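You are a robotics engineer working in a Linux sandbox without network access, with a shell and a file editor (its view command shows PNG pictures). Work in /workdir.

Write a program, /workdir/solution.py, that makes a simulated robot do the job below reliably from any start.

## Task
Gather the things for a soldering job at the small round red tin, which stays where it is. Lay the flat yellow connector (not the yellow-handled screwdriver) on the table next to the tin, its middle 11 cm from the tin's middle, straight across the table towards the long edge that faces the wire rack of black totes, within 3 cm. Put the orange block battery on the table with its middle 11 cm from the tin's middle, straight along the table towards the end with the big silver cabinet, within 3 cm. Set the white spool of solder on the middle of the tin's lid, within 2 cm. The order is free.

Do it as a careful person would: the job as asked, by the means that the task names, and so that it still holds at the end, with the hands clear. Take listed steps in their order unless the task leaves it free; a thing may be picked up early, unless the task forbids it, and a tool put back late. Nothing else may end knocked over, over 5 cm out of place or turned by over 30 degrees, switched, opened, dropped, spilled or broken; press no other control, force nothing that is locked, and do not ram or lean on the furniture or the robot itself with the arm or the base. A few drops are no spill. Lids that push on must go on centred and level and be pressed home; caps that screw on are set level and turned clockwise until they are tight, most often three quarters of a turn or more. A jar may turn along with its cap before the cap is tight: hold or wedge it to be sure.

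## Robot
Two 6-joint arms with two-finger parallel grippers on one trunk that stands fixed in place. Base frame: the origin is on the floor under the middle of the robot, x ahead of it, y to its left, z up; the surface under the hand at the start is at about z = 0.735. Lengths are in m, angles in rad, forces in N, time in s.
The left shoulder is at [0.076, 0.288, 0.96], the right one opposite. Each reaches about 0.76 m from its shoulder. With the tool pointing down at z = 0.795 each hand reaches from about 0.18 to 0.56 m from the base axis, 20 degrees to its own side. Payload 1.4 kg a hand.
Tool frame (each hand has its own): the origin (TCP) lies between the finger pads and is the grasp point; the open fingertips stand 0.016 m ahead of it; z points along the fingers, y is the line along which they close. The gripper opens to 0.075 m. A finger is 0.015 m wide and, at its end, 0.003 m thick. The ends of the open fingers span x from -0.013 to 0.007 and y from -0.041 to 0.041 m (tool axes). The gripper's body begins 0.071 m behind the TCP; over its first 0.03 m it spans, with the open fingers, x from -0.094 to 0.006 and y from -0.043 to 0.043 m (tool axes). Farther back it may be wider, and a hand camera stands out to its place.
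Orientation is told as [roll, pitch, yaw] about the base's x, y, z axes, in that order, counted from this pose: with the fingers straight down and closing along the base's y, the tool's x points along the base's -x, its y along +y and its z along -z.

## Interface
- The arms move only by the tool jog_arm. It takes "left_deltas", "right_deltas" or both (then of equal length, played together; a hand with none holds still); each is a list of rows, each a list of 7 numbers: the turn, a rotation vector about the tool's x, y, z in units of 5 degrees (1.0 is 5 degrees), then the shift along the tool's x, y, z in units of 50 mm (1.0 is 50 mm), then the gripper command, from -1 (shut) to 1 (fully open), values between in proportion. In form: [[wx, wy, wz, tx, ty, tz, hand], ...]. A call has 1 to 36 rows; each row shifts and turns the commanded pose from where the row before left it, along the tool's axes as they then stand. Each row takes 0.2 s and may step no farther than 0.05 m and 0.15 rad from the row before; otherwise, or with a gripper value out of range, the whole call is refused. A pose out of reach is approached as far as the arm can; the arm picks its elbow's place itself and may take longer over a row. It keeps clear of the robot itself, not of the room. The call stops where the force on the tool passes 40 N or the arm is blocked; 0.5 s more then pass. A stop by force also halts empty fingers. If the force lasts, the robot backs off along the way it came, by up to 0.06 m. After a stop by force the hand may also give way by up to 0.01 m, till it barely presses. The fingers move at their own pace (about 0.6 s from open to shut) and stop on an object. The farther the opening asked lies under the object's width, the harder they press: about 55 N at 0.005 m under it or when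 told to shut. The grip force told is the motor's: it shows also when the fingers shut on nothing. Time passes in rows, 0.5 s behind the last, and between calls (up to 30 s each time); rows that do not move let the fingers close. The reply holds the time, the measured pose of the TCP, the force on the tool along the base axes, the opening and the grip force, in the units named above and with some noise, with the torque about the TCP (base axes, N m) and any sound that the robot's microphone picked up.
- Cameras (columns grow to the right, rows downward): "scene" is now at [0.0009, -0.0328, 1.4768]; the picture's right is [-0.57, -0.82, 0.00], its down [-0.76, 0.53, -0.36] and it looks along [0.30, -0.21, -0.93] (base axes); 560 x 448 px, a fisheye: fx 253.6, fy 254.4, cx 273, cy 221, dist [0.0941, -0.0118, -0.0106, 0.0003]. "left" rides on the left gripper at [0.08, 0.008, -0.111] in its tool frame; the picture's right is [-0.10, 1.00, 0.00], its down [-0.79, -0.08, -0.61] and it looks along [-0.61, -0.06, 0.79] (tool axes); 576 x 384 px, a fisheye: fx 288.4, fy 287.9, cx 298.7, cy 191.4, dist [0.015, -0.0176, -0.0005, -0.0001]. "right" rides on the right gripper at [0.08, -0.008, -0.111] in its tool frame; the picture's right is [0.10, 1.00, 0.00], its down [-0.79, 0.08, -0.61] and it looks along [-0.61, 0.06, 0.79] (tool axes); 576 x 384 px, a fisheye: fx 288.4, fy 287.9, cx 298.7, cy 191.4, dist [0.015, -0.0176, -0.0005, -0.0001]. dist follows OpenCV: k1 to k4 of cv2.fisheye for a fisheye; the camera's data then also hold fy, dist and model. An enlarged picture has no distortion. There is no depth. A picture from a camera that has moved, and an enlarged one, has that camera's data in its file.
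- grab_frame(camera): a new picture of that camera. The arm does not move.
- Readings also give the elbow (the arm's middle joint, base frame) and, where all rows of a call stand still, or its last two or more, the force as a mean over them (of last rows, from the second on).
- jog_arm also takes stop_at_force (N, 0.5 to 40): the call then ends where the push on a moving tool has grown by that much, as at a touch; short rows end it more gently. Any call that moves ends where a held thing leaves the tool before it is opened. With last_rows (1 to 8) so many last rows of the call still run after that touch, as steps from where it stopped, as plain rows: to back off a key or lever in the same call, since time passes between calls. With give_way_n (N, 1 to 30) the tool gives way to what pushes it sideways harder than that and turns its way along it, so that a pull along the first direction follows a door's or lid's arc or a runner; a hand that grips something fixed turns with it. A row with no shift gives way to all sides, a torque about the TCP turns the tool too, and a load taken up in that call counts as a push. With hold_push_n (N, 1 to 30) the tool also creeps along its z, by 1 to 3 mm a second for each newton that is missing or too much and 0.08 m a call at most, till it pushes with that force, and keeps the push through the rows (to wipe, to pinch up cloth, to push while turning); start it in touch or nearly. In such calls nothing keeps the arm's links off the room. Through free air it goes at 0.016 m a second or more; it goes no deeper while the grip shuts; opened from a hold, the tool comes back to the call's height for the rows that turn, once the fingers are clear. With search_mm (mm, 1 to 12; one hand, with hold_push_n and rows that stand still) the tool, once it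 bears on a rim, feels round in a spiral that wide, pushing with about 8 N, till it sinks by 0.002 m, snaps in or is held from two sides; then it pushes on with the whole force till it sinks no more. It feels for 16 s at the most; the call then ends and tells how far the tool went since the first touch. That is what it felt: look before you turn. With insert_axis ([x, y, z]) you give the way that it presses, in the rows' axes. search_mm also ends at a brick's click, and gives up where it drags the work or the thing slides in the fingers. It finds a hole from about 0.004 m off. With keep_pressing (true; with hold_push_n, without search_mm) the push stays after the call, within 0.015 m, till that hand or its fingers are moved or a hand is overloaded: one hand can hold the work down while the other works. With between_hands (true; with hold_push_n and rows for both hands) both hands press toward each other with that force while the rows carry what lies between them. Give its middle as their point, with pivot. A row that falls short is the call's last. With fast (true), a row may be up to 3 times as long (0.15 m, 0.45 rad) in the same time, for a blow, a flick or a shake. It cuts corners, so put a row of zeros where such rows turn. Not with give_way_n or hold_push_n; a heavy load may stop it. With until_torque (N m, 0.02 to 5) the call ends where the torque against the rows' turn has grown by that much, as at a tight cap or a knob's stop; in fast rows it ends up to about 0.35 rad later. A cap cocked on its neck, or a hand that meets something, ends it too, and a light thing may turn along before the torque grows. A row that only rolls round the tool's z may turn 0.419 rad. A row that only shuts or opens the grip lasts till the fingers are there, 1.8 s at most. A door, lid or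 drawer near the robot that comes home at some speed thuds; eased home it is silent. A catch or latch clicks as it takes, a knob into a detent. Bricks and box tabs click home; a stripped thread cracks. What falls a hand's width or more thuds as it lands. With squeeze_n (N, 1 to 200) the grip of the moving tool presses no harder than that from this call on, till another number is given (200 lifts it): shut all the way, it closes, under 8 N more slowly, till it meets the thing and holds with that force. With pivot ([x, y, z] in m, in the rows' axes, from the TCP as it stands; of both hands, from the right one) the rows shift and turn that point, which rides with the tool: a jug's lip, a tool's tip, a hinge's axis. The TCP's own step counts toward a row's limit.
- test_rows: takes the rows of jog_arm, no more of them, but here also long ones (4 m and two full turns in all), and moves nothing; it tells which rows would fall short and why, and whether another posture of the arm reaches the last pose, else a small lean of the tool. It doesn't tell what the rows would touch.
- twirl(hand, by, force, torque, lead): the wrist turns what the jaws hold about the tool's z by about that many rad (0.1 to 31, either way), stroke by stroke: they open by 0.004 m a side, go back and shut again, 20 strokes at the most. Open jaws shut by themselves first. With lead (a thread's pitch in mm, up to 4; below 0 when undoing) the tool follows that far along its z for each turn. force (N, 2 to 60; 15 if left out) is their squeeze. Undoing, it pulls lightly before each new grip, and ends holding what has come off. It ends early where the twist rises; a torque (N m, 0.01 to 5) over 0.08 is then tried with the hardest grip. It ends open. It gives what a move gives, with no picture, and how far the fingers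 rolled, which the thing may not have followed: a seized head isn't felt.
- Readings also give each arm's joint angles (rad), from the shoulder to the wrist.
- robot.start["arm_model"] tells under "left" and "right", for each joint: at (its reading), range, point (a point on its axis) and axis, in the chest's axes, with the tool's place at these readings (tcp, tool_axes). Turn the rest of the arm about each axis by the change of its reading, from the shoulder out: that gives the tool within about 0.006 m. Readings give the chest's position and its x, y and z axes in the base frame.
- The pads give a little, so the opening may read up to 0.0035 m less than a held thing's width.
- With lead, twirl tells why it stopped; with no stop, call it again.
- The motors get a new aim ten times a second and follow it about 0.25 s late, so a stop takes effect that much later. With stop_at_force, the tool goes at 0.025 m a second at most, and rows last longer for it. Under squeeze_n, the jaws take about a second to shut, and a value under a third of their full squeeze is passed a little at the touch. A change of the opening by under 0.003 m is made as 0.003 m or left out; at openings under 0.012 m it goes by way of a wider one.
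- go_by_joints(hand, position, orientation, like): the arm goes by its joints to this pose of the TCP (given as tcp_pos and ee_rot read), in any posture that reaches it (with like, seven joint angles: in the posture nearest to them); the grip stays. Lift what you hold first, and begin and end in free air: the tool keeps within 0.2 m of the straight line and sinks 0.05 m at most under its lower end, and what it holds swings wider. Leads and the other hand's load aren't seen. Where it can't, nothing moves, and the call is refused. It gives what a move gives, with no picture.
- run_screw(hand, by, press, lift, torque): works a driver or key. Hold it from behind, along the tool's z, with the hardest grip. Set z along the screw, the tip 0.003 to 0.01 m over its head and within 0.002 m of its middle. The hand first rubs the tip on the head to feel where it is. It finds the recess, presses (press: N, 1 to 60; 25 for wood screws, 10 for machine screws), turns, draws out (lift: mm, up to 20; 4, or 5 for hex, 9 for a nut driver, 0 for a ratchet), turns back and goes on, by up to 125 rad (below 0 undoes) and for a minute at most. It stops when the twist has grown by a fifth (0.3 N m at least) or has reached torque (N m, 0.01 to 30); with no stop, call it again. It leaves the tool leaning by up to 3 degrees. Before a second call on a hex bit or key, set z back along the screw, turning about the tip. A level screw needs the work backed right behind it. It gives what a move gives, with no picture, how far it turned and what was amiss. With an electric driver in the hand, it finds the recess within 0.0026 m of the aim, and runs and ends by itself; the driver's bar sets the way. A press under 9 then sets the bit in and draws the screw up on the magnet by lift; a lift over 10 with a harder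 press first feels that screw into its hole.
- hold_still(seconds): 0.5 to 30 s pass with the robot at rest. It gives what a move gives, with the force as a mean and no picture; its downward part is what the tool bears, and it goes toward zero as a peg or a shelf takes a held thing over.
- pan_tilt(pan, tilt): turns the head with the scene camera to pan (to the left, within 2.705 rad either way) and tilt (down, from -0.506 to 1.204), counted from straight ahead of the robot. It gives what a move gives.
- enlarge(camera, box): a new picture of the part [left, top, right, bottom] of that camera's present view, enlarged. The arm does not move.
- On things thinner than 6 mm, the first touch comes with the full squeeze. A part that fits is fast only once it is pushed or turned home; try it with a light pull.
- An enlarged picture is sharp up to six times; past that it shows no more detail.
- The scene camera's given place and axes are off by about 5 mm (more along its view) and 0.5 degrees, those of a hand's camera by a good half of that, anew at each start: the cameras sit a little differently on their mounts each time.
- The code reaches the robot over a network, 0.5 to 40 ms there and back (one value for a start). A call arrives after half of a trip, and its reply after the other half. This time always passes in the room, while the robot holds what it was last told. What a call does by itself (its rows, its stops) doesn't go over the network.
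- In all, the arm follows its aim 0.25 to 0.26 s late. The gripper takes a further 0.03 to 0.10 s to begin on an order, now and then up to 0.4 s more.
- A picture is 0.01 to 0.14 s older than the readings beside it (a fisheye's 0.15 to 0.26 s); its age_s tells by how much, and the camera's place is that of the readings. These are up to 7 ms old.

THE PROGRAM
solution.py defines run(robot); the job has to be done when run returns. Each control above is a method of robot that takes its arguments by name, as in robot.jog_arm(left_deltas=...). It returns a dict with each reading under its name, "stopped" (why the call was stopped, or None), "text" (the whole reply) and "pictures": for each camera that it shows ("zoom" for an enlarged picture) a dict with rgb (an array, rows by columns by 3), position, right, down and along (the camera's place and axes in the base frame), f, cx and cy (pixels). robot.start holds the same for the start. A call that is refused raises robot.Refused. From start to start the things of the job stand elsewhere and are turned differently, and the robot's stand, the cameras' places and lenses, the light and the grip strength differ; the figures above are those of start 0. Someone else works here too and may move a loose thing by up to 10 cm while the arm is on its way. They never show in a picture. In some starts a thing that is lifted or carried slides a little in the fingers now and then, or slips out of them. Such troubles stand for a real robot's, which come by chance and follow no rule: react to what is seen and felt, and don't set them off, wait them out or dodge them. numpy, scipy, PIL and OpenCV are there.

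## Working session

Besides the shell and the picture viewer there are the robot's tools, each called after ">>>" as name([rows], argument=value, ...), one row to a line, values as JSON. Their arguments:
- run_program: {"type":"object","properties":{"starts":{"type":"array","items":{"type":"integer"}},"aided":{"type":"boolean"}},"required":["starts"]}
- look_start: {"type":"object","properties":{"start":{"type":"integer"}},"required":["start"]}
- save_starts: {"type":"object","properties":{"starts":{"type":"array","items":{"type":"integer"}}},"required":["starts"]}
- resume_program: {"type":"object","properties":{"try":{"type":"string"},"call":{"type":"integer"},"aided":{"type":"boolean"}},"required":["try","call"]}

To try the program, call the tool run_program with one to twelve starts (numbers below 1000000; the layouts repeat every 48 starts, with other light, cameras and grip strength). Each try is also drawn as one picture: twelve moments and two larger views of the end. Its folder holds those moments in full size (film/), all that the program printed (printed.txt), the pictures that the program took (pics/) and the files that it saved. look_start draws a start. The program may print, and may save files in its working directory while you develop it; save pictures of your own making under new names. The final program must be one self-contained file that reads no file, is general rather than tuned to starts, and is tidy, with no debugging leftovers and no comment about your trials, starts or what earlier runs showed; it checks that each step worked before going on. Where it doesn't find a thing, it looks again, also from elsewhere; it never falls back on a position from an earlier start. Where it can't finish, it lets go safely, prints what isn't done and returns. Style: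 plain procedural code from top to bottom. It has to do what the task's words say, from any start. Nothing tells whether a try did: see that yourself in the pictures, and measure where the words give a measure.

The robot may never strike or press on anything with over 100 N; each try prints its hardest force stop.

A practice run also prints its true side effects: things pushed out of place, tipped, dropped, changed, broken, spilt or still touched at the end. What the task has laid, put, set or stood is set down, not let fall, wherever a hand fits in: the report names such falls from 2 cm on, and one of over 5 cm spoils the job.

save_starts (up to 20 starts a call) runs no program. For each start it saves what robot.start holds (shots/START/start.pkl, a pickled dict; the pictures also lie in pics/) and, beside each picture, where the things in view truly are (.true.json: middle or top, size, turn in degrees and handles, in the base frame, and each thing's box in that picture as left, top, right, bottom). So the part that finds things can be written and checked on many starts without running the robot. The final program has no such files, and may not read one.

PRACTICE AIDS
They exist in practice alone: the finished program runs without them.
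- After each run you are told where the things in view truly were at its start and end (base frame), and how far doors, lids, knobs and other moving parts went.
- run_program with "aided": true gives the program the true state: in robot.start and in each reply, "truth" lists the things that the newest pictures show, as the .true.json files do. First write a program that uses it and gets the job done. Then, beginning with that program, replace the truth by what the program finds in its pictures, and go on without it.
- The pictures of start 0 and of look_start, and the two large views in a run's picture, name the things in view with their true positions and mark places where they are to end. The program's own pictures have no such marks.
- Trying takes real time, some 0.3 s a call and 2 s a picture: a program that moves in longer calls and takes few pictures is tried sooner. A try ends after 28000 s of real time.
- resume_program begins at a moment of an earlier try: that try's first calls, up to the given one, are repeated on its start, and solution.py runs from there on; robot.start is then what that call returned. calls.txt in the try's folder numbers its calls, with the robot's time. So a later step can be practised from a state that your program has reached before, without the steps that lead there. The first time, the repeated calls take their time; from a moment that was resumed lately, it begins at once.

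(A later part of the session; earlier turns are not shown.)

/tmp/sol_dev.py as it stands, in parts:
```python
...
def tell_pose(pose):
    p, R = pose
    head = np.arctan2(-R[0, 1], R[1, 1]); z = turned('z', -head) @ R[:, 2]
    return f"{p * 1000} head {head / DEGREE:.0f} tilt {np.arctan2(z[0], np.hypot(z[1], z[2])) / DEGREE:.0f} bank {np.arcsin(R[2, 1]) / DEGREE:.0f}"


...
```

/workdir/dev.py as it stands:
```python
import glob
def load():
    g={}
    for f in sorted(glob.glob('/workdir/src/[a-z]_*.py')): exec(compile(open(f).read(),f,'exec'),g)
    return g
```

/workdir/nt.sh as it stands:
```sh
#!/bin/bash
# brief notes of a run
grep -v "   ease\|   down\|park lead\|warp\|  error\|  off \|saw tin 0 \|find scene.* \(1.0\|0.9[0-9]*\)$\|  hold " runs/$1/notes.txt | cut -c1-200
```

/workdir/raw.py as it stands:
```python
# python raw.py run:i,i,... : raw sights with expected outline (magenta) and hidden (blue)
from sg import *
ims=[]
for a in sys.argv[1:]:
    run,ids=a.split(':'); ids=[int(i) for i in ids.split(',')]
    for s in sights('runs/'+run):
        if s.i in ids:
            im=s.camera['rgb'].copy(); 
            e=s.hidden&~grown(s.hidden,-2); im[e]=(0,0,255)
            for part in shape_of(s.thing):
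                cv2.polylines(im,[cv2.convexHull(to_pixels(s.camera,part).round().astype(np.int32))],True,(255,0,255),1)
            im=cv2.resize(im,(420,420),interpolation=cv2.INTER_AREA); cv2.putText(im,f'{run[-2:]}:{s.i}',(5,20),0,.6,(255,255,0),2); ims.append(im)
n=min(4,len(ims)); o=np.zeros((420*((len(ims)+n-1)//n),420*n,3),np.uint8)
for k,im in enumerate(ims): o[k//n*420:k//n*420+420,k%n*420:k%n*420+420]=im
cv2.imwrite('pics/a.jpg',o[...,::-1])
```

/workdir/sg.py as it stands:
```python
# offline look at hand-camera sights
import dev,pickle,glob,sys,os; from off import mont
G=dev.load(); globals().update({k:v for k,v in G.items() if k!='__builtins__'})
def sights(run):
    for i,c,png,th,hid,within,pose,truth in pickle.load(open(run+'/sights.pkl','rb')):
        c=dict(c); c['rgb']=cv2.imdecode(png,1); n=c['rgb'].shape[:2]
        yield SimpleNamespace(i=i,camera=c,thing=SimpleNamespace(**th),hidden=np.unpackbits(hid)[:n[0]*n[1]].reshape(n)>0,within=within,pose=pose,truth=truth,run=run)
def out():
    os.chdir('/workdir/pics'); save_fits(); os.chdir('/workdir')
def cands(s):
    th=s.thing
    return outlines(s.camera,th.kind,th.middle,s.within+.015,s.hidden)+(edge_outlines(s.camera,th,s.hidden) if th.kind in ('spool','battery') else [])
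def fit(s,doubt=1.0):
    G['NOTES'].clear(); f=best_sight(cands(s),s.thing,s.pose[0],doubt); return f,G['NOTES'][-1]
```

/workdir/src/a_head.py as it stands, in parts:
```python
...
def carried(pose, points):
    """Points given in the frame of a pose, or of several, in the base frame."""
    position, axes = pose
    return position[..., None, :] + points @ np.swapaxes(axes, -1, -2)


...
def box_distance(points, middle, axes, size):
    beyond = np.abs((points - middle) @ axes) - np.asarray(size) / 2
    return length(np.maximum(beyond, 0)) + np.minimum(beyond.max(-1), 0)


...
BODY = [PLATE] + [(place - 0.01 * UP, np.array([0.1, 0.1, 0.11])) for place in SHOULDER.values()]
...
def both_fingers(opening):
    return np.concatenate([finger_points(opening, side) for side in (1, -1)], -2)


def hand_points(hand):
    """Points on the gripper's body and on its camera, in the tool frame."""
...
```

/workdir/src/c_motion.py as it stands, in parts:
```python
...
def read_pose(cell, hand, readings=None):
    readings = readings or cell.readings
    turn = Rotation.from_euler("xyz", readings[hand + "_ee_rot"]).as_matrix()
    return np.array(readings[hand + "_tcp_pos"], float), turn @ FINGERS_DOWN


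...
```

>>> run_program(starts=[54,78,50,53,61,63], aided=true)

```text
start 54: the program ran to its end; ended at 736 s after 468 calls; force stops 0; side effects: none; picture: runs/019_start54/film.png
truly, at the start (base frame, m): thermocouple connector middle [0.713, -0.055, 0.746], turned -104.0 degrees; work table top [0.59, -0.2, 0.735], turned -90.0 degrees; block battery middle [0.372, 0.074, 0.759], turned 117.0 degrees; solder spool middle [0.214, -0.178, 0.75], turned 102.0 degrees; flux tin lid middle [0.41, -0.1, 0.788], turned -90.0 degrees; flux tin middle [0.41, -0.1, 0.763], turned -90.0 degrees; rubber grommet middle [0.379, 0.275, 0.738], turned -90.0 degrees; splice connector middle [0.325, 0.32, 0.74], turned -70.0 degrees; motor connector middle [0.525, -0.314, 0.745], turned -90.0 degrees; data plug middle [0.526, 0.235, 0.739], turned -90.0 degrees; usb cable middle [0.461, 0.325, 0.737]; power adapter middle [0.606, 0.052, 0.749], turned 60.0 degrees; stepper motor middle [0.63, -0.055, 0.764], turned -80.0 degrees; usb plug middle [0.658, 0.11, 0.738], turned -80.0 degrees; laptop lid middle [0.408, 0.467, 0.871], turned to 107.0 degrees (shut 0.0, open 135.0); blower rotor middle [0.225, 0.442, 1.144], turned to 0.0 degrees (shut 0.0, open 360.0)
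truly, at the end (base frame, m): thermocouple connector middle [0.713, -0.055, 0.746], turned -104.0 degrees; work table top [0.59, -0.2, 0.735], turned -90.0 degrees; block battery middle [0.415, -0.209, 0.759], turned 120.0 degrees; solder spool middle [0.214, -0.178, 0.75], turned 102.0 degrees; flux tin lid middle [0.41, -0.1, 0.788], turned -90.0 degrees; blower rotor middle [0.225, 0.442, 1.144], turned to 0.0 degrees (shut 0.0, open 360.0)
truly, parts that move: laptop lid turns from 0 (shut) to 135 (open) degrees: 107 at the start, 107 to 107 on the way, 107 at the end; blower rotor turns from 0 (shut) to 360 (open) degrees: 0 at the start, 0 to 0 on the way, 0 at the end; carton lid turns from 0 (shut) to 150 (open) degrees: -0 at the start, -0 to -0 on the way, -0 at the end
Setback: the connector is not where it was.
Setback: the connector is not where it was.
Setback: the connector is not where it was.
Setback: the connector is not where it was.
Setback: the connector is not where it was.
Setback: the connector is not where it was.
Setback: the connector is not where it was.
Setback: the connector is not where it was.
Setback: the connector is not where it was.
Setback: the connector is not where it was.
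Setback: the connector is not where it was.
Setback: the connector is not where it was.
Setback: the connector is not where it was.
Not done: connector, spool.

start 78: the program ran to its end; ended at 486 s after 343 calls; force stops 0; side effects: none; picture: runs/019_start78/film.png
truly, at the start (base frame, m): thermocouple connector middle [0.56, 0.573, 0.746], turned -59.0 degrees; work table top [0.559, 0.346, 0.735], turned -45.0 degrees; block battery middle [0.185, 0.393, 0.759], turned 28.0 degrees; solder spool middle [0.294, 0.13, 0.75], turned 123.0 degrees; flux tin lid middle [0.361, 0.29, 0.788], turned -45.0 degrees; flux tin middle [0.361, 0.29, 0.763], turned -45.0 degrees; power adapter middle [0.391, 0.536, 0.749], turned 105.0 degrees; stepper motor middle [0.484, 0.477, 0.764], turned -35.0 degrees; data plug middle [0.206, 0.609, 0.739], turned -45.0 degrees; rubber grommet middle [0.073, 0.533, 0.738], turned -45.0 degrees; usb plug middle [0.387, 0.614, 0.738], turned -35.0 degrees; usb cable middle [0.096, 0.626, 0.737]; motor connector middle [0.593, 0.22, 0.745], turned -45.0 degrees; laptop lid middle [-0.042, 0.689, 0.871], turned to 107.0 degrees (shut 0.0, open 135.0)
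truly, at the end (base frame, m): thermocouple connector middle [0.45, 0.364, 0.746], turned -60.0 degrees; work table top [0.559, 0.346, 0.735], turned -45.0 degrees; block battery middle [0.438, 0.217, 0.759], turned -11.0 degrees; solder spool middle [0.362, 0.288, 0.81], turned 124.0 degrees; flux tin lid middle [0.361, 0.29, 0.788], turned -45.0 degrees
truly, parts that move: laptop lid turns from 0 (shut) to 135 (open) degrees: 107 at the start, 107 to 107 on the way, 107 at the end; carton lid turns from 0 (shut) to 150 (open) degrees: -0 at the start, -0 to -0 on the way, -0 at the end
Setback: the left hand did not follow.
Setback: the left hand did not follow.
The connector, the battery and the spool are in place.

start 50: the program ran to its end; ended at 334 s after 218 calls; force stops 0; side effects: none; picture: runs/019_start50/film.png
truly, at the start (base frame, m): thermocouple connector middle [0.723, 0.197, 0.746], turned -104.0 degrees; work table top [0.59, -0.1, 0.735], turned -90.0 degrees; block battery middle [0.457, 0.195, 0.759], turned -136.0 degrees; solder spool middle [0.182, -0.064, 0.75], turned -10.0 degrees; flux tin lid middle [0.41, 0.0, 0.788], turned -90.0 degrees; flux tin middle [0.41, 0.0, 0.763], turned -90.0 degrees; rubber grommet middle [0.379, 0.375, 0.738], turned -90.0 degrees; data plug middle [0.526, 0.335, 0.739], turned -90.0 degrees; splice connector middle [0.325, 0.42, 0.74], turned -70.0 degrees; power adapter middle [0.605, 0.152, 0.749], turned 60.0 degrees; usb cable middle [0.46, 0.425, 0.737]; motor connector middle [0.525, -0.214, 0.745], turned -90.0 degrees; usb plug middle [0.658, 0.211, 0.738], turned -80.0 degrees; stepper motor middle [0.63, 0.045, 0.764], turned -80.0 degrees; laptop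 lid middle [0.408, 0.567, 0.871], turned to 107.0 degrees (shut 0.0, open 135.0); blower rotor middle [0.225, 0.542, 1.144], turned to 0.0 degrees (shut 0.0, open 360.0)
truly, at the end (base frame, m): thermocouple connector middle [0.525, -0.005, 0.746], turned -160.0 degrees; work table top [0.59, -0.1, 0.735], turned -90.0 degrees; block battery middle [0.421, -0.103, 0.759], turned -143.0 degrees; solder spool middle [0.403, -0.007, 0.81], turned 40.0 degrees; flux tin lid middle [0.41, 0.0, 0.788], turned -90.0 degrees
truly, parts that move: laptop lid turns from 0 (shut) to 135 (open) degrees: 107 at the start, 107 to 107 on the way, 107 at the end; blower rotor turns from 0 (shut) to 360 (open) degrees: 0 at the start, 0 to 0 on the way, 0 at the end; carton lid turns from 0 (shut) to 150 (open) degrees: -0 at the start, -0 to -0 on the way, -0 at the end
The connector, the battery and the spool are in place.

start 53: the program ran to its end; ended at 326 s after 231 calls; force stops 0; side effects: none; picture: runs/019_start53/film.png
truly, at the start (base frame, m): thermocouple connector middle [0.523, 0.549, 0.746], turned -59.0 degrees; work table top [0.559, 0.276, 0.735], turned -45.0 degrees; block battery middle [0.252, 0.29, 0.759], turned -155.0 degrees; solder spool middle [0.33, 0.121, 0.75], turned 50.0 degrees; flux tin lid middle [0.361, 0.219, 0.788], turned -45.0 degrees; data plug middle [0.206, 0.538, 0.739], turned -45.0 degrees; usb cable middle [0.096, 0.555, 0.737]; laptop lid middle [-0.042, 0.618, 0.871], turned to 107.0 degrees (shut 0.0, open 135.0); flux tin middle [0.361, 0.219, 0.763], turned -45.0 degrees; laptop middle [0.074, 0.722, 0.744], turned -48.0 degrees; usb plug middle [0.387, 0.543, 0.738], turned -35.0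 degrees; power adapter middle [0.391, 0.465, 0.749], turned 105.0 degrees; blower rotor middle [-0.153, 0.472, 1.144], turned to 0.0 degrees (shut 0.0, open 360.0); stepper motor middle [0.484, 0.407, 0.764], turned -35.0 degrees; motor connector middle [0.593, 0.149, 0.745], turned -45.0 degrees; blower stand middle [-0.214, 0.478, 0.948], turned -45.0 degrees
truly, at the end (base frame, m): thermocouple connector middle [0.44, 0.308, 0.746], turned -56.0 degrees; work table top [0.559, 0.276, 0.735], turned -45.0 degrees; block battery middle [0.438, 0.143, 0.759], turned -160.0 degrees; solder spool middle [0.361, 0.22, 0.81], turned 53.0 degrees; flux tin lid middle [0.361, 0.219, 0.788], turned -45.0 degrees
truly, parts that move: laptop lid turns from 0 (shut) to 135 (open) degrees: 107 at the start, 107 to 107 on the way, 107 at the end; blower rotor turns from 0 (shut) to 360 (open) degrees: 0 at the start, 0 to 0 on the way, 0 at the end; carton lid turns from 0 (shut) to 150 (open) degrees: -0 at the start, -0 to -0 on the way, -0 at the end
The connector, the battery and the spool are in place.

start 61: the program ran to its end; ended at 325 s after 225 calls; force stops 0; side effects: none; picture: runs/019_start61/film.png
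truly, at the start (base frame, m): thermocouple connector middle [0.69, 0.518, 0.746], turned -59.0 degrees; work table top [0.735, 0.24, 0.735], turned -45.0 degrees; block battery middle [0.487, 0.21, 0.759], turned -61.0 degrees; solder spool middle [0.429, -0.066, 0.75], turned -140.0 degrees; flux tin lid middle [0.537, 0.184, 0.788], turned -45.0 degrees; laptop lid middle [0.135, 0.583, 0.871], turned to 107.0 degrees (shut 0.0, open 135.0); laptop middle [0.251, 0.687, 0.744], turned -48.0 degrees; usb cable middle [0.273, 0.52, 0.737]; data plug middle [0.382, 0.503, 0.739], turned -45.0 degrees; rubber grommet middle [0.25, 0.427, 0.738], turned -45.0 degrees; splice connector middle [0.18, 0.421, 0.74], turned -25.0 degrees; laptop power button middle [0.076, 0.731, 0.754], slid to -0.0 (shut 0.0, open 0.002); usb plug middle [0.05, 0.679, 0.738], turned 125.0 degrees; blower stand middle [-0.037, 0.443, 0.948], turned -45.0 degrees; blower rotor middle [0.023, 0.436, 1.144], turned to 0.0 degrees (shut 0.0, open 360.0); usb plug middle [0.564, 0.508, 0.738], turned -35.0 degrees
truly, at the end (base frame, m): thermocouple connector middle [0.622, 0.259, 0.746], turned -109.0 degrees; work table top [0.735, 0.24, 0.735], turned -45.0 degrees; block battery middle [0.615, 0.107, 0.759], turned -16.0 degrees; solder spool middle [0.54, 0.183, 0.81], turned -136.0 degrees; flux tin lid middle [0.537, 0.184, 0.788], turned -45.0 degrees
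truly, parts that move: laptop lid turns from 0 (shut) to 135 (open) degrees: 107 at the start, 107 to 107 on the way, 107 at the end; laptop power button slides from 0 (shut) to 2 (open) mm: -0 at the start, -0 to -0 on the way, -0 at the end; blower rotor turns from 0 (shut) to 360 (open) degrees: 0 at the start, 0 to 0 on the way, 0 at the end; carton lid turns from 0 (shut) to 150 (open) degrees: -0 at the start, -0 to -0 on the way, -0 at the end
The connector, the battery and the spool are in place.

start 63: the program ran to its end; ended at 332 s after 232 calls; force stops 0; side effects: none; picture: runs/019_start63/film.png
truly, at the start (base frame, m): thermocouple connector middle [0.745, 0.104, 0.746], turned -104.0 degrees; work table top [0.59, -0.15, 0.735], turned -90.0 degrees; block battery middle [0.424, 0.095, 0.759], turned -173.0 degrees; solder spool middle [0.4, -0.224, 0.75], turned 159.0 degrees; flux tin lid middle [0.41, -0.05, 0.788], turned -90.0 degrees; flux tin middle [0.41, -0.05, 0.763], turned -90.0 degrees; motor connector middle [0.525, -0.264, 0.745], turned -90.0 degrees; rubber grommet middle [0.379, 0.325, 0.738], turned -90.0 degrees; splice connector middle [0.325, 0.37, 0.74], turned -70.0 degrees; data plug middle [0.526, 0.285, 0.739], turned -90.0 degrees; power adapter middle [0.606, 0.102, 0.749], turned 60.0 degrees; stepper motor middle [0.63, -0.005, 0.764], turned -80.0 degrees; screwdriver middle [0.639, -0.353, 0.747], turned -160.0 degrees; blower rotor middle [0.225, 0.492, 1.144], turned to 0.0 degrees (shut 0.0, open 360.0); usb cable middle [0.461, 0.375, 0.737]
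truly, at the end (base frame, m): thermocouple connector middle [0.517, -0.052, 0.746], turned -154.0 degrees; work table top [0.59, -0.15, 0.735], turned -90.0 degrees; block battery middle [0.416, -0.16, 0.759], turned -120.0 degrees; solder spool middle [0.413, -0.045, 0.81], turned 159.0 degrees; flux tin lid middle [0.41, -0.05, 0.788], turned -90.0 degrees
truly, parts that move: blower rotor turns from 0 (shut) to 360 (open) degrees: 0 at the start, 0 to 0 on the way, 0 at the end; laptop lid turns from 0 (shut) to 135 (open) degrees: 107 at the start, 107 to 107 on the way, 107 at the end; carton lid turns from 0 (shut) to 150 (open) degrees: -0 at the start, -0 to -0 on the way, -0 at the end
The connector, the battery and the spool are in place.
```

```bash
cd /workdir && ./nt.sh 019_start54 | sed -n 18,48p; ./nt.sh 019_start78 | grep -B7 -A3 "STOP" | head -50; python raw.py 019_start54:$(grep "saw connector" runs/019_start54/notes.txt | head -4 | sed 's/\[\([0-9]*\)\].*/\1/' | paste -sd,)
```

```text
[71]   placing 0.03 [ 414.6 -199.2  764.8] head 29 tilt 15 bank -1
[74]   saw tin (0.94, 'colour', array([  7.1, -12. ,   3.2,  -1.9,  -2.9,  -1.4,   0. ,   0. ,   0. ]))
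[76]   held at [ 425.6 -208.2  848. ] yaw 118  err [ 3.6 11.8] trueyaw 119.0 dz -1.0 tilt 4 truetilt 5
[76]   placing 0.05 [ 414.2 -199.2  765.3] head 29 tilt 15 bank -1
[92]   touch [ 0.9  0.2 -0.7]
[116] plan connector right cost 5.8 (place 1.0) [692.9 -35.9 755.7] head 3 tilt 48 bank 10 pad [-11.1  -0.    8. ] open 54 gaps [18.6 15.4 20.1] spare 2 -> [ 517.9 -100.   759.6] head 66 tilt 44 bank 
[119]   saw connector (0.38, 'colour', array([-3.6, 13.1, 15.3,  3.3, -2.6,  1.8,  0.9, -2.1,  0.9]))
[119]   unseen connector in sight
[121]   saw connector (0.38, 'colour', array([-4.1, 12. , 14.8,  3.4, -2.8,  2.1,  0.8, -2.5,  1.3]))
[121]   unseen connector in sight
[121] SETBACK the connector is not where it was
[130] find scene tin [417.3 -85.8 764.5] yaw -12  err [ 7.3 14.2] trueyaw -90.0 0.88
[144] plan connector right cost 6.4 (place 1.0) [692.6 -36.2 755.7] head 3 tilt 48 bank 10 pad [-11.1  -0.    8. ] open 54 gaps [20.6 13.  20.1] spare 3 -> [ 517.7 -100.1  759.6] head 66 tilt 44 bank 
[147]   saw connector (0.37, 'colour', array([-4.3, 11.4, 14.6,  3.5, -2.8,  2. ,  0.9, -2.4,  1.3]))
[147]   unseen connector in sight
[149]   saw connector (0.38, 'colour', array([-4.4, 11.6, 14.6,  3.3, -2.9,  2.1,  1.1, -2.4,  1.2]))
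[149]   unseen connector in sight
[149] SETBACK the connector is not where it was
[172] plan connector right cost 7.2 (place 1.0) [692.8 -35.8 755.7] head 3 tilt 48 bank 10 pad [-11.1  -0.    8. ] open 54 gaps [20.6 12.8 20.1] spare 2 -> [ 517.7 -100.1  759.6] head 66 tilt 44 bank 
[175]   saw connector (0.37, 'colour', array([-4.5, 12. , 14.6,  3.4, -2.8,  2.1,  0.9, -2.5,  1.4]))
[175]   unseen connector in sight
[177]   saw connector (0.37, 'colour', array([-4.4, 12.5, 14.5,  3.4, -2.8,  2.2,  0.9, -1.8,  1.4]))
[177]   unseen connector in sight
[177] SETBACK the connector is not where it was
[200] plan connector right cost 8.4 (place 1.0) [692.6 -36.3 755.7] head 3 tilt 48 bank 10 pad [-11.1   0.    8. ] open 54 gaps [16.2 13.1 20.1] spare 3 -> [ 517.7 -100.1  759.6] head 66 tilt 44 bank 
[203]   saw connector (0.38, 'colour', array([-4.5, 11.6, 14.8,  3.4, -2.8,  2.1,  0.9, -2.4,  1.2]))
[203]   unseen connector in sight
[205]   saw connector (0.38, 'colour', array([-3.7, 12.2, 14.9,  3.3, -2.8,  2.1,  1.5, -1.9,  1.3]))
[205]   unseen connector in sight
[205] SETBACK the connector is not where it was
[214] find scene tin [417.5 -85.7 764.5] yaw 5  err [ 7.5 14.3] trueyaw -90.0 0.89
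[111]   saw battery (1.0, 'whole', array([-0.4, -0.6, -0.4,  0. ,  0.5,  0.1,  0.2,  0.1, -0.2]))
[112]   saw tin (0.95, 'colour', array([-1.8,  0.4, -3.5, -0.1, -0.6, -0. ,  0. ,  0. ,  0. ]))
[112]   both 0.95 [-1.4 -0.6 -1.5  0.2  0.   0.2 -0.1  0.5 -0.2]
[116]   saw battery (0.85, 'edges', array([-0.2, -1.2, -1.8, -0.5,  0.8,  0. ,  0.2,  0.3, -0.2]))
[119]   grip 0.0162 56.0
[122]   held at [200.6 394.4 787.1] yaw 27  err [ 1.6 -2.6] trueyaw 27.0 dz -0.9 tilt 3 truetilt 7
[122]   placing 1.14 [438.  202.5 775.8] head -100 tilt -41 bank -1
[124] STOP left None [-1.9  1.2 -1.2] [ 206.4 -194.4    6.3]
[125] SETBACK the left hand did not follow
[164] plan battery left cost 3.0 (place 0.6) [195.1 392.5 772. ] head 28 tilt -36 bank 0 pad [5.2 0.  5. ] open 47 gaps [23.  29.3 39.2] spare 196 -> [442.9 214.2 773. ] head 60 tilt -33 bank 0
[168]   saw battery (0.99, 'whole', array([ 3.8,  0.3, -2.8,  0.9, -1.7,  0.4, -0.7, -0.1, -1.4]))
--
[174]   saw battery (1.0, 'whole', array([-0.3, -0.8, -1.7,  0. ,  0.5,  0.1,  0.1,  0.1, -0.3]))
[175]   saw tin (0.96, 'colour', array([-0.8,  0.1, -4.5,  0.1, -0.4, -0.1,  0. ,  0. ,  0. ]))
[175]   both 0.96 [-0.6 -0.9 -2.6  0.4  0.2  0.2  0.3  0.3 -0.2]
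[180]   saw battery (0.85, 'edges', array([ 0.1, -0.8,  0.3, -0. , -0.1, -0.1, -0. ,  0.2,  0.5]))
[181]   grip 0.016 55.9
[184]   held at [202.  392.2 777.1] yaw 30  err [ 3.  -1.8] trueyaw 28.0 dz -14.9 tilt 10 truetilt 0
[184]   placing 1.08 [435.6 204.9 782.9] head -92 tilt -47 bank 6
[186] STOP left None [-0.1  0.3 -1.7] [ 207.1 -189.3   17.2]
[187] SETBACK the left hand did not follow
[232] plan battery left cost 3.6 (place 0.5) [194.2 386.5 769. ] head -52 tilt -39 bank 0 pad [ 0.  -3.4  2. ] open 56 gaps [25.9 19.3 30. ] spare 278 -> [439.7 204.9 769. ] head -90 tilt -39 bank 0
[235]   saw battery (0.99, 'whole', array([-1.9, -1.8, -1.4, -2.4, -3.3,  0.4,  1.4,  1.2, -1. ]))
```

View /workdir/pics/a.jpg

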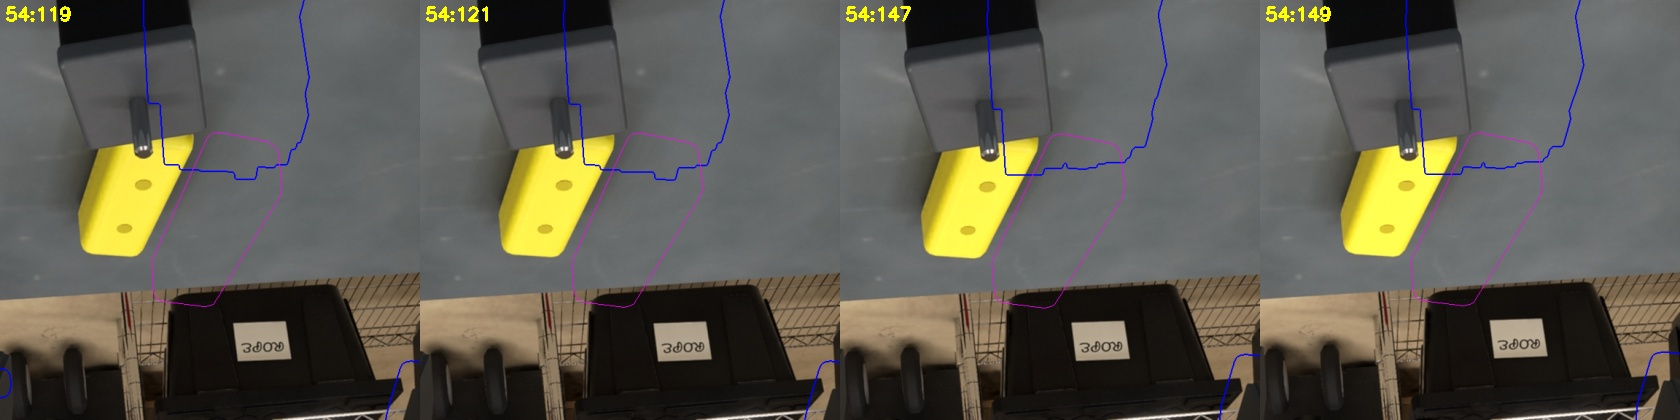

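```bash
cd /workdir && grep -h "  both" runs/01[259]_*/notes.txt | awk '$3<0.7' | head; python - <<'EOF'
import dev,pickle
G=dev.load(); globals().update({k:v for k,v in G.items() if k!='__builtins__'})
np.set_printoptions(precision=2,suppress=True,linewidth=200)
L=pickle.load(open('runs/019_start78/log.pkl','rb'))
def show(i):
    r=L[i][2]; p=read_pose(None,'left',r)
    o=[]
    for P in hand_points('left'),both_fingers(r['left_grip_width']):
        d=np.array([box_distance(carried(p,P),m,np.eye(3),s) for m,s in BODY]); j=np.unravel_index(d.argmin(),d.shape)
        o.append(f"{d.min()*1000:.0f}({j[0]},{P[j[1]]*1000})")
    print(i,L[i][0],len(L[i][1].get('left_deltas',[])),r['t'],tell_pose(p),*o, r['left_joint angles'],r['text'].split('head pan')[1][22:])
for i in (119,120,122,123,181,182,184,185): 
    if 'left_tcp_pos' in L[i][2]: show(i)
EOF
./nt.sh 019_start78 | sed -n '/^\[232\]/,/touch/p'
```

```text
[111]   both 0.55 [ 2.  -2.   0.4 -0.3 -0.  -0.4 -0.2  0.5 -0.1]
[106]   both 0.53 [-1.4  8.3  0.9  0.9 -0.   4.2  1.7  6.4 -2.6]
[107]   both 0.49 [ 2.  -1.1 -0.5  1.8 -4.1  1.5  2.8  0.7 -0.5]
[142]   both 0.5 [ 1.9 -0.9 -0.5  1.9 -4.   1.7  2.8  0.3 -0. ]
[256]   both 0.54 [ 2.5 -1.3 -0.4  1.8 -4.1  1.4  2.7  0.5 -0.2]
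[118]   both 0.45 [ 0.2 -1.6  5.5 -3.8  2.6 -5.3 -2.2 -4.2  2. ]
[123]   both 0.5 [ 0.6 -0.1  0.5 -0.1  0.1  0.   0.3  0.1  0.1]
[169]   both 0.63 [ 0.3  1.9 -1.3  1.4 -4.2  1.7  1.5  1.1 -0.2]
119 jog_arm 5 186.0 [207.8 396.7 809.6] head 25 tilt -42 bank 1 78(0,[  91.33   21.   -106.05]) 68(0,[  5.   20.6 -17.5]) [-0.513, 0.775, 0.0, 1.892, 1.21, 1.628, -0.049] 
120 hold_still 0 187.0 [207.9 396.7 809.6] head 25 tilt -42 bank 1 78(0,[  91.33   21.   -106.05]) 68(0,[  5.   18.1 -10. ]) [-0.513, 0.775, 0.0, 1.892, 1.21, 1.628, -0.049] 
122 jog_arm 36 189.8 [228.2 397.3 894.6] head 25 tilt -42 bank 1 124(0,[  6.  45. -71.]) 60(0,[ 5.  11.1 16. ]) [-0.483, 0.621, 0.0, 1.742, 1.518, 1.611, -0.03] 
123 jog_arm 24 190.5 [232.3 397.5 894.9] head 24 tilt -42 bank 1 127(0,[  6.  45. -71.]) 65(0,[ 5.  11.1 16. ]) [-0.473, 0.621, 0.0, 1.728, 1.518, 1.613, -0.035] 
181 jog_arm 5 270.8 [204.3 391.4 805.5] head 26 tilt -44 bank -0 74(0,[  91.33   21.   -106.05]) 67(0,[  5.   20.5 -17.5]) [-0.511, 0.801, 0.0, 1.897, 1.208, 1.613, -0.047] 
182 hold_still 0 271.9 [204.3 391.4 805.4] head 26 tilt -44 bank -0 74(0,[  91.33   21.   -106.05]) 68(0,[  5.   20.5 -17.5]) [-0.511, 0.801, 0.0, 1.897, 1.208, 1.613, -0.047] 
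184 jog_arm 36 274.2 [226.6 394.2 889.2] head 26 tilt -44 bank -0 119(0,[  6.  45. -71.]) 59(0,[ 5. 11. 16.]) [-0.487, 0.649, 0.0, 1.745, 1.517, 1.595, -0.031] 
185 jog_arm 21 275.0 [228.7 394.1 889.3] head 25 tilt -44 bank -0 121(0,[  6.  45. -71.]) 61(0,[ 5. 11. 16.]) [-0.48, 0.649, 0.0, 1.738, 1.517, 1.595, -0.031] 
[232] plan battery left cost 3.6 (place 0.5) [194.2 386.5 769. ] head -52 tilt -39 bank 0 pad [ 0.  -3.4  2. ] open 56 gaps [25.9 19.3 30. ] spare 278 -> [439.7 204.9 769. ] head -90 tilt -39 bank 0
[235]   saw battery (0.99, 'whole', array([-1.9, -1.8, -1.4, -2.4, -3.3,  0.4,  1.4,  1.2, -1. ]))
[236]   saw tin (0.3, 'colour', array([ 1.6, -1.3,  2.3, -0.5, -3.4, -0.4,  0. ,  0. ,  0. ]))
[236] plan battery left cost 4.5 (place 0.6) [195.2 387.9 769. ] head -53 tilt -36 bank 0 pad [ 0.  -3.4  2. ] open 56 gaps [27.  19.  36.2] spare 274 -> [438.9 205.5 769. ] head -100 tilt -36 bank 0
[240]   saw battery (0.85, 'edges', array([-0.5, -0.5,  1.8,  0. ,  0.3,  0.2,  0.7,  0.2, -0.2]))
[241]   saw tin (0.89, 'colour', array([ 0.6,  1.7, -0.7,  0.1, -0.6,  0.4,  0. ,  0. ,  0. ]))
[241]   both 0.85 [-0.5  0.2  1.3  0.3 -0.2  1.   0.7  0.8  0.3]
[245]   saw battery (0.85, 'edges', array([-1. ,  0.6,  0.8, -0. , -0.1,  0. ,  0.3,  0.2, -0.1]))
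[246]   grip 0.0252 55.7
[249]   held at [204.7 389.2 791.8] yaw 35  err [ 2.7 -2.8] trueyaw 38.0 dz -3.2 tilt 5 truetilt 2
[249]   placing 0.61 [443.2 208.  772.2] head -97 tilt -39 bank -4
[252]   saw tin (0.87, 'colour', array([-1.7, -2.5, -2.9, -0.2,  0.4,  0.3,  0. ,  0. ,  0. ]))
[254]   held at [438.9 206.2 846.6] yaw -7  err [ 0.9 -5.8] trueyaw -6.0 dz -6.4 tilt 2 truetilt 4
[254]   placing 0.29 [442.7 208.8 772.1] head -100 tilt -40 bank -3
[270]   touch [-1.   1.3 -6.6]
```

```bash
cd /workdir && grep "^\[184\]\|^\[122\]\|^\[254\]" runs/019_start78/notes.txt | cut -c1-120; python - <<'EOF'
import cv2,numpy as np
im=cv2.imread('runs/019_start78/fits.jpg'); print(im.shape)
import pickle
S=pickle.load(open('runs/019_start78/sights.pkl','rb')); print([(s[0],s[3]['kind'][0]) for s in S])
cv2.imwrite('pics/a.jpg',cv2.resize(im[320:1600],None,fx=.8,fy=.8,interpolation=cv2.INTER_AREA))
EOF
```

```text
[122]   hold 0.47 [-4.7  1.1  7.4 -0.1 -4.  -0.2]
[122]   hold 0.47 [-4.7  1.1  7.4 -0.2 -4.  -0.2]
[122]   hold 0.39 [ -5.5   1.    3.    0.5 -17.1  -0.1]
[122]   hold 0.37 [ 3.8  0.6 -6.9 -1.1 22.8 -0.5]
[122]   hold 0.98 [-4.1  1.5  7.8 -0.9 -1.8 -0.8]
[122]   hold 0.98 [-4.1  1.5  7.8 -1.1 -1.9 -1. ]
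[122]   hold 0.88 [-4.2  1.6  4.  -1.8 -8.3 -0.8]
[122]   hold 0.99 [-3.   1.3 11.6 -0.4  7.5 -0.6]
[122]   hold 0.85 [-4.3  0.7  6.4  0.1 -4.5  1.1]
[122]   hold 0.85 [-4.3  0.7  6.4  0.1 -4.5  1. ]
[122]   hold 0.85 [-4.3  1.3  6.3 -2.7 -5.  -0.2]
[122]   hold 0.39 [ 3.3 -1.4  1.3 -5.5 13.2 -5.7]
[122]   held at [200.6 394.4 787.1] yaw 27  err [ 1.6 -2.6] trueyaw 27.0 dz -0.9 tilt 3 truetilt 7
[122]   placing 1.14 [438.  202.5 775.8] head -100 tilt -41 bank -1
[184]   hold 0.21 [ 0.5 -3.2 -2.3 -3.7  1.4 -1.9]
[184]   hold 0.19 [-1.  -0.2 -0.9 -0.5 -0.8  0.5]
[184]   hold 0.19 [ -3.3  -3.3  -3.2  -4.8 -13.6  -1.6]
[184]   hold 0.2 [-0.9 -4.1 -4.6 -0.5 21.7 -0.2]
[184]   hold 0.49 [ 0.9  3.  -2.8  4.4  1.4  1.9]
[184]   hold 0.49 [ 0.9  3.  -2.8  4.2  1.3  1.9]
[184]   hold 0.62 [-9.4  0.5 10.9  5.8 -8.1  3.1]
[184]   hold 0.51 [ 3.5  2.8 -1.8  6.1 10.4  3. ]
[184]   hold 0.34 [ 0.2  3.6 -2.4  4.8  0.2  3.1]
[184]   hold 0.33 [ 0.2  3.8 -2.7  5.1 -0.2  2.9]
[184]   hold 0.16 [-0.1  3.7 -0.3  4.8 -7.3  3.4]
[184]   hold 0.24 [ 1.  -3.9 -2.5 -6.3 14.6 -4.3]
[184]   held at [202.  392.2 777.1] yaw 30  err [ 3.  -1.8] trueyaw 28.0 dz -14.9 tilt 10 truetilt 0
[184]   placing 1.08 [435.6 204.9 782.9] head -92 tilt -47 bank 6
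[254]   hold 0.67 [-0.6  0.5 -0.7  2.3 -1.3 -1.3]
[254]   hold 0.65 [-0.6  0.4 -0.6  4.2 -1.3 -0. ]
[254]   hold 0.67 [-1.4  0.4  0.5  2.4 -1.6 -1.3]
[254]   hold 0.67 [ 0.3  0.5  0.9  2.3  8.3 -1.8]
[254]   hold 0.55 [ 0.5 -2.  -2.4  0.8 -0.3 -1. ]
[254]   hold 0.58 [-2.5 -1.8  1.9  1.8 -1.8 -1.9]
[254]   hold 0.11 [ 3.2 -1.9  0.8  0.5 -9.3 -0.1]
[254]   hold 0.27 [-0.8 -2.  -0.4  1.1 11.2 -2.2]
[254]   held at [438.9 206.2 846.6] yaw -7  err [ 0.9 -5.8] trueyaw -6.0 dz -6.4 tilt 2 truetilt 4
[254]   placing 0.29 [442.7 208.8 772.1] head -100 tilt -40 bank -3
[254]    ease [-1.  -2.8 47.5] [-1.9  1.5  3.4] lead [-0.1 -0.5 -0.3] [-4.7  3.9 -0.5]
(2560, 1920, 3)
[(45, 'c'), (49, 'c'), (53, 'c'), (58, 'c'), (62, 'c'), (106, 'b'), (107, 't'), (111, 'b'), (112, 't'), (116, 'b'), (122, 'b'), (168, 'b'), (169, 't'), (174, 'b'), (175, 't'), (180, 'b'), (184, 'b'), (235, 'b'), (236, 't'), (240, 'b'), (241, 't'), (245, 'b'), (249, 'b'), (252, 't'), (254, 'b'), (298, 's'), (299, 't'), (304, 's'), (305, 't'), (309, 's'), (315, 's'), (318, 't'), (320, 's')]
```

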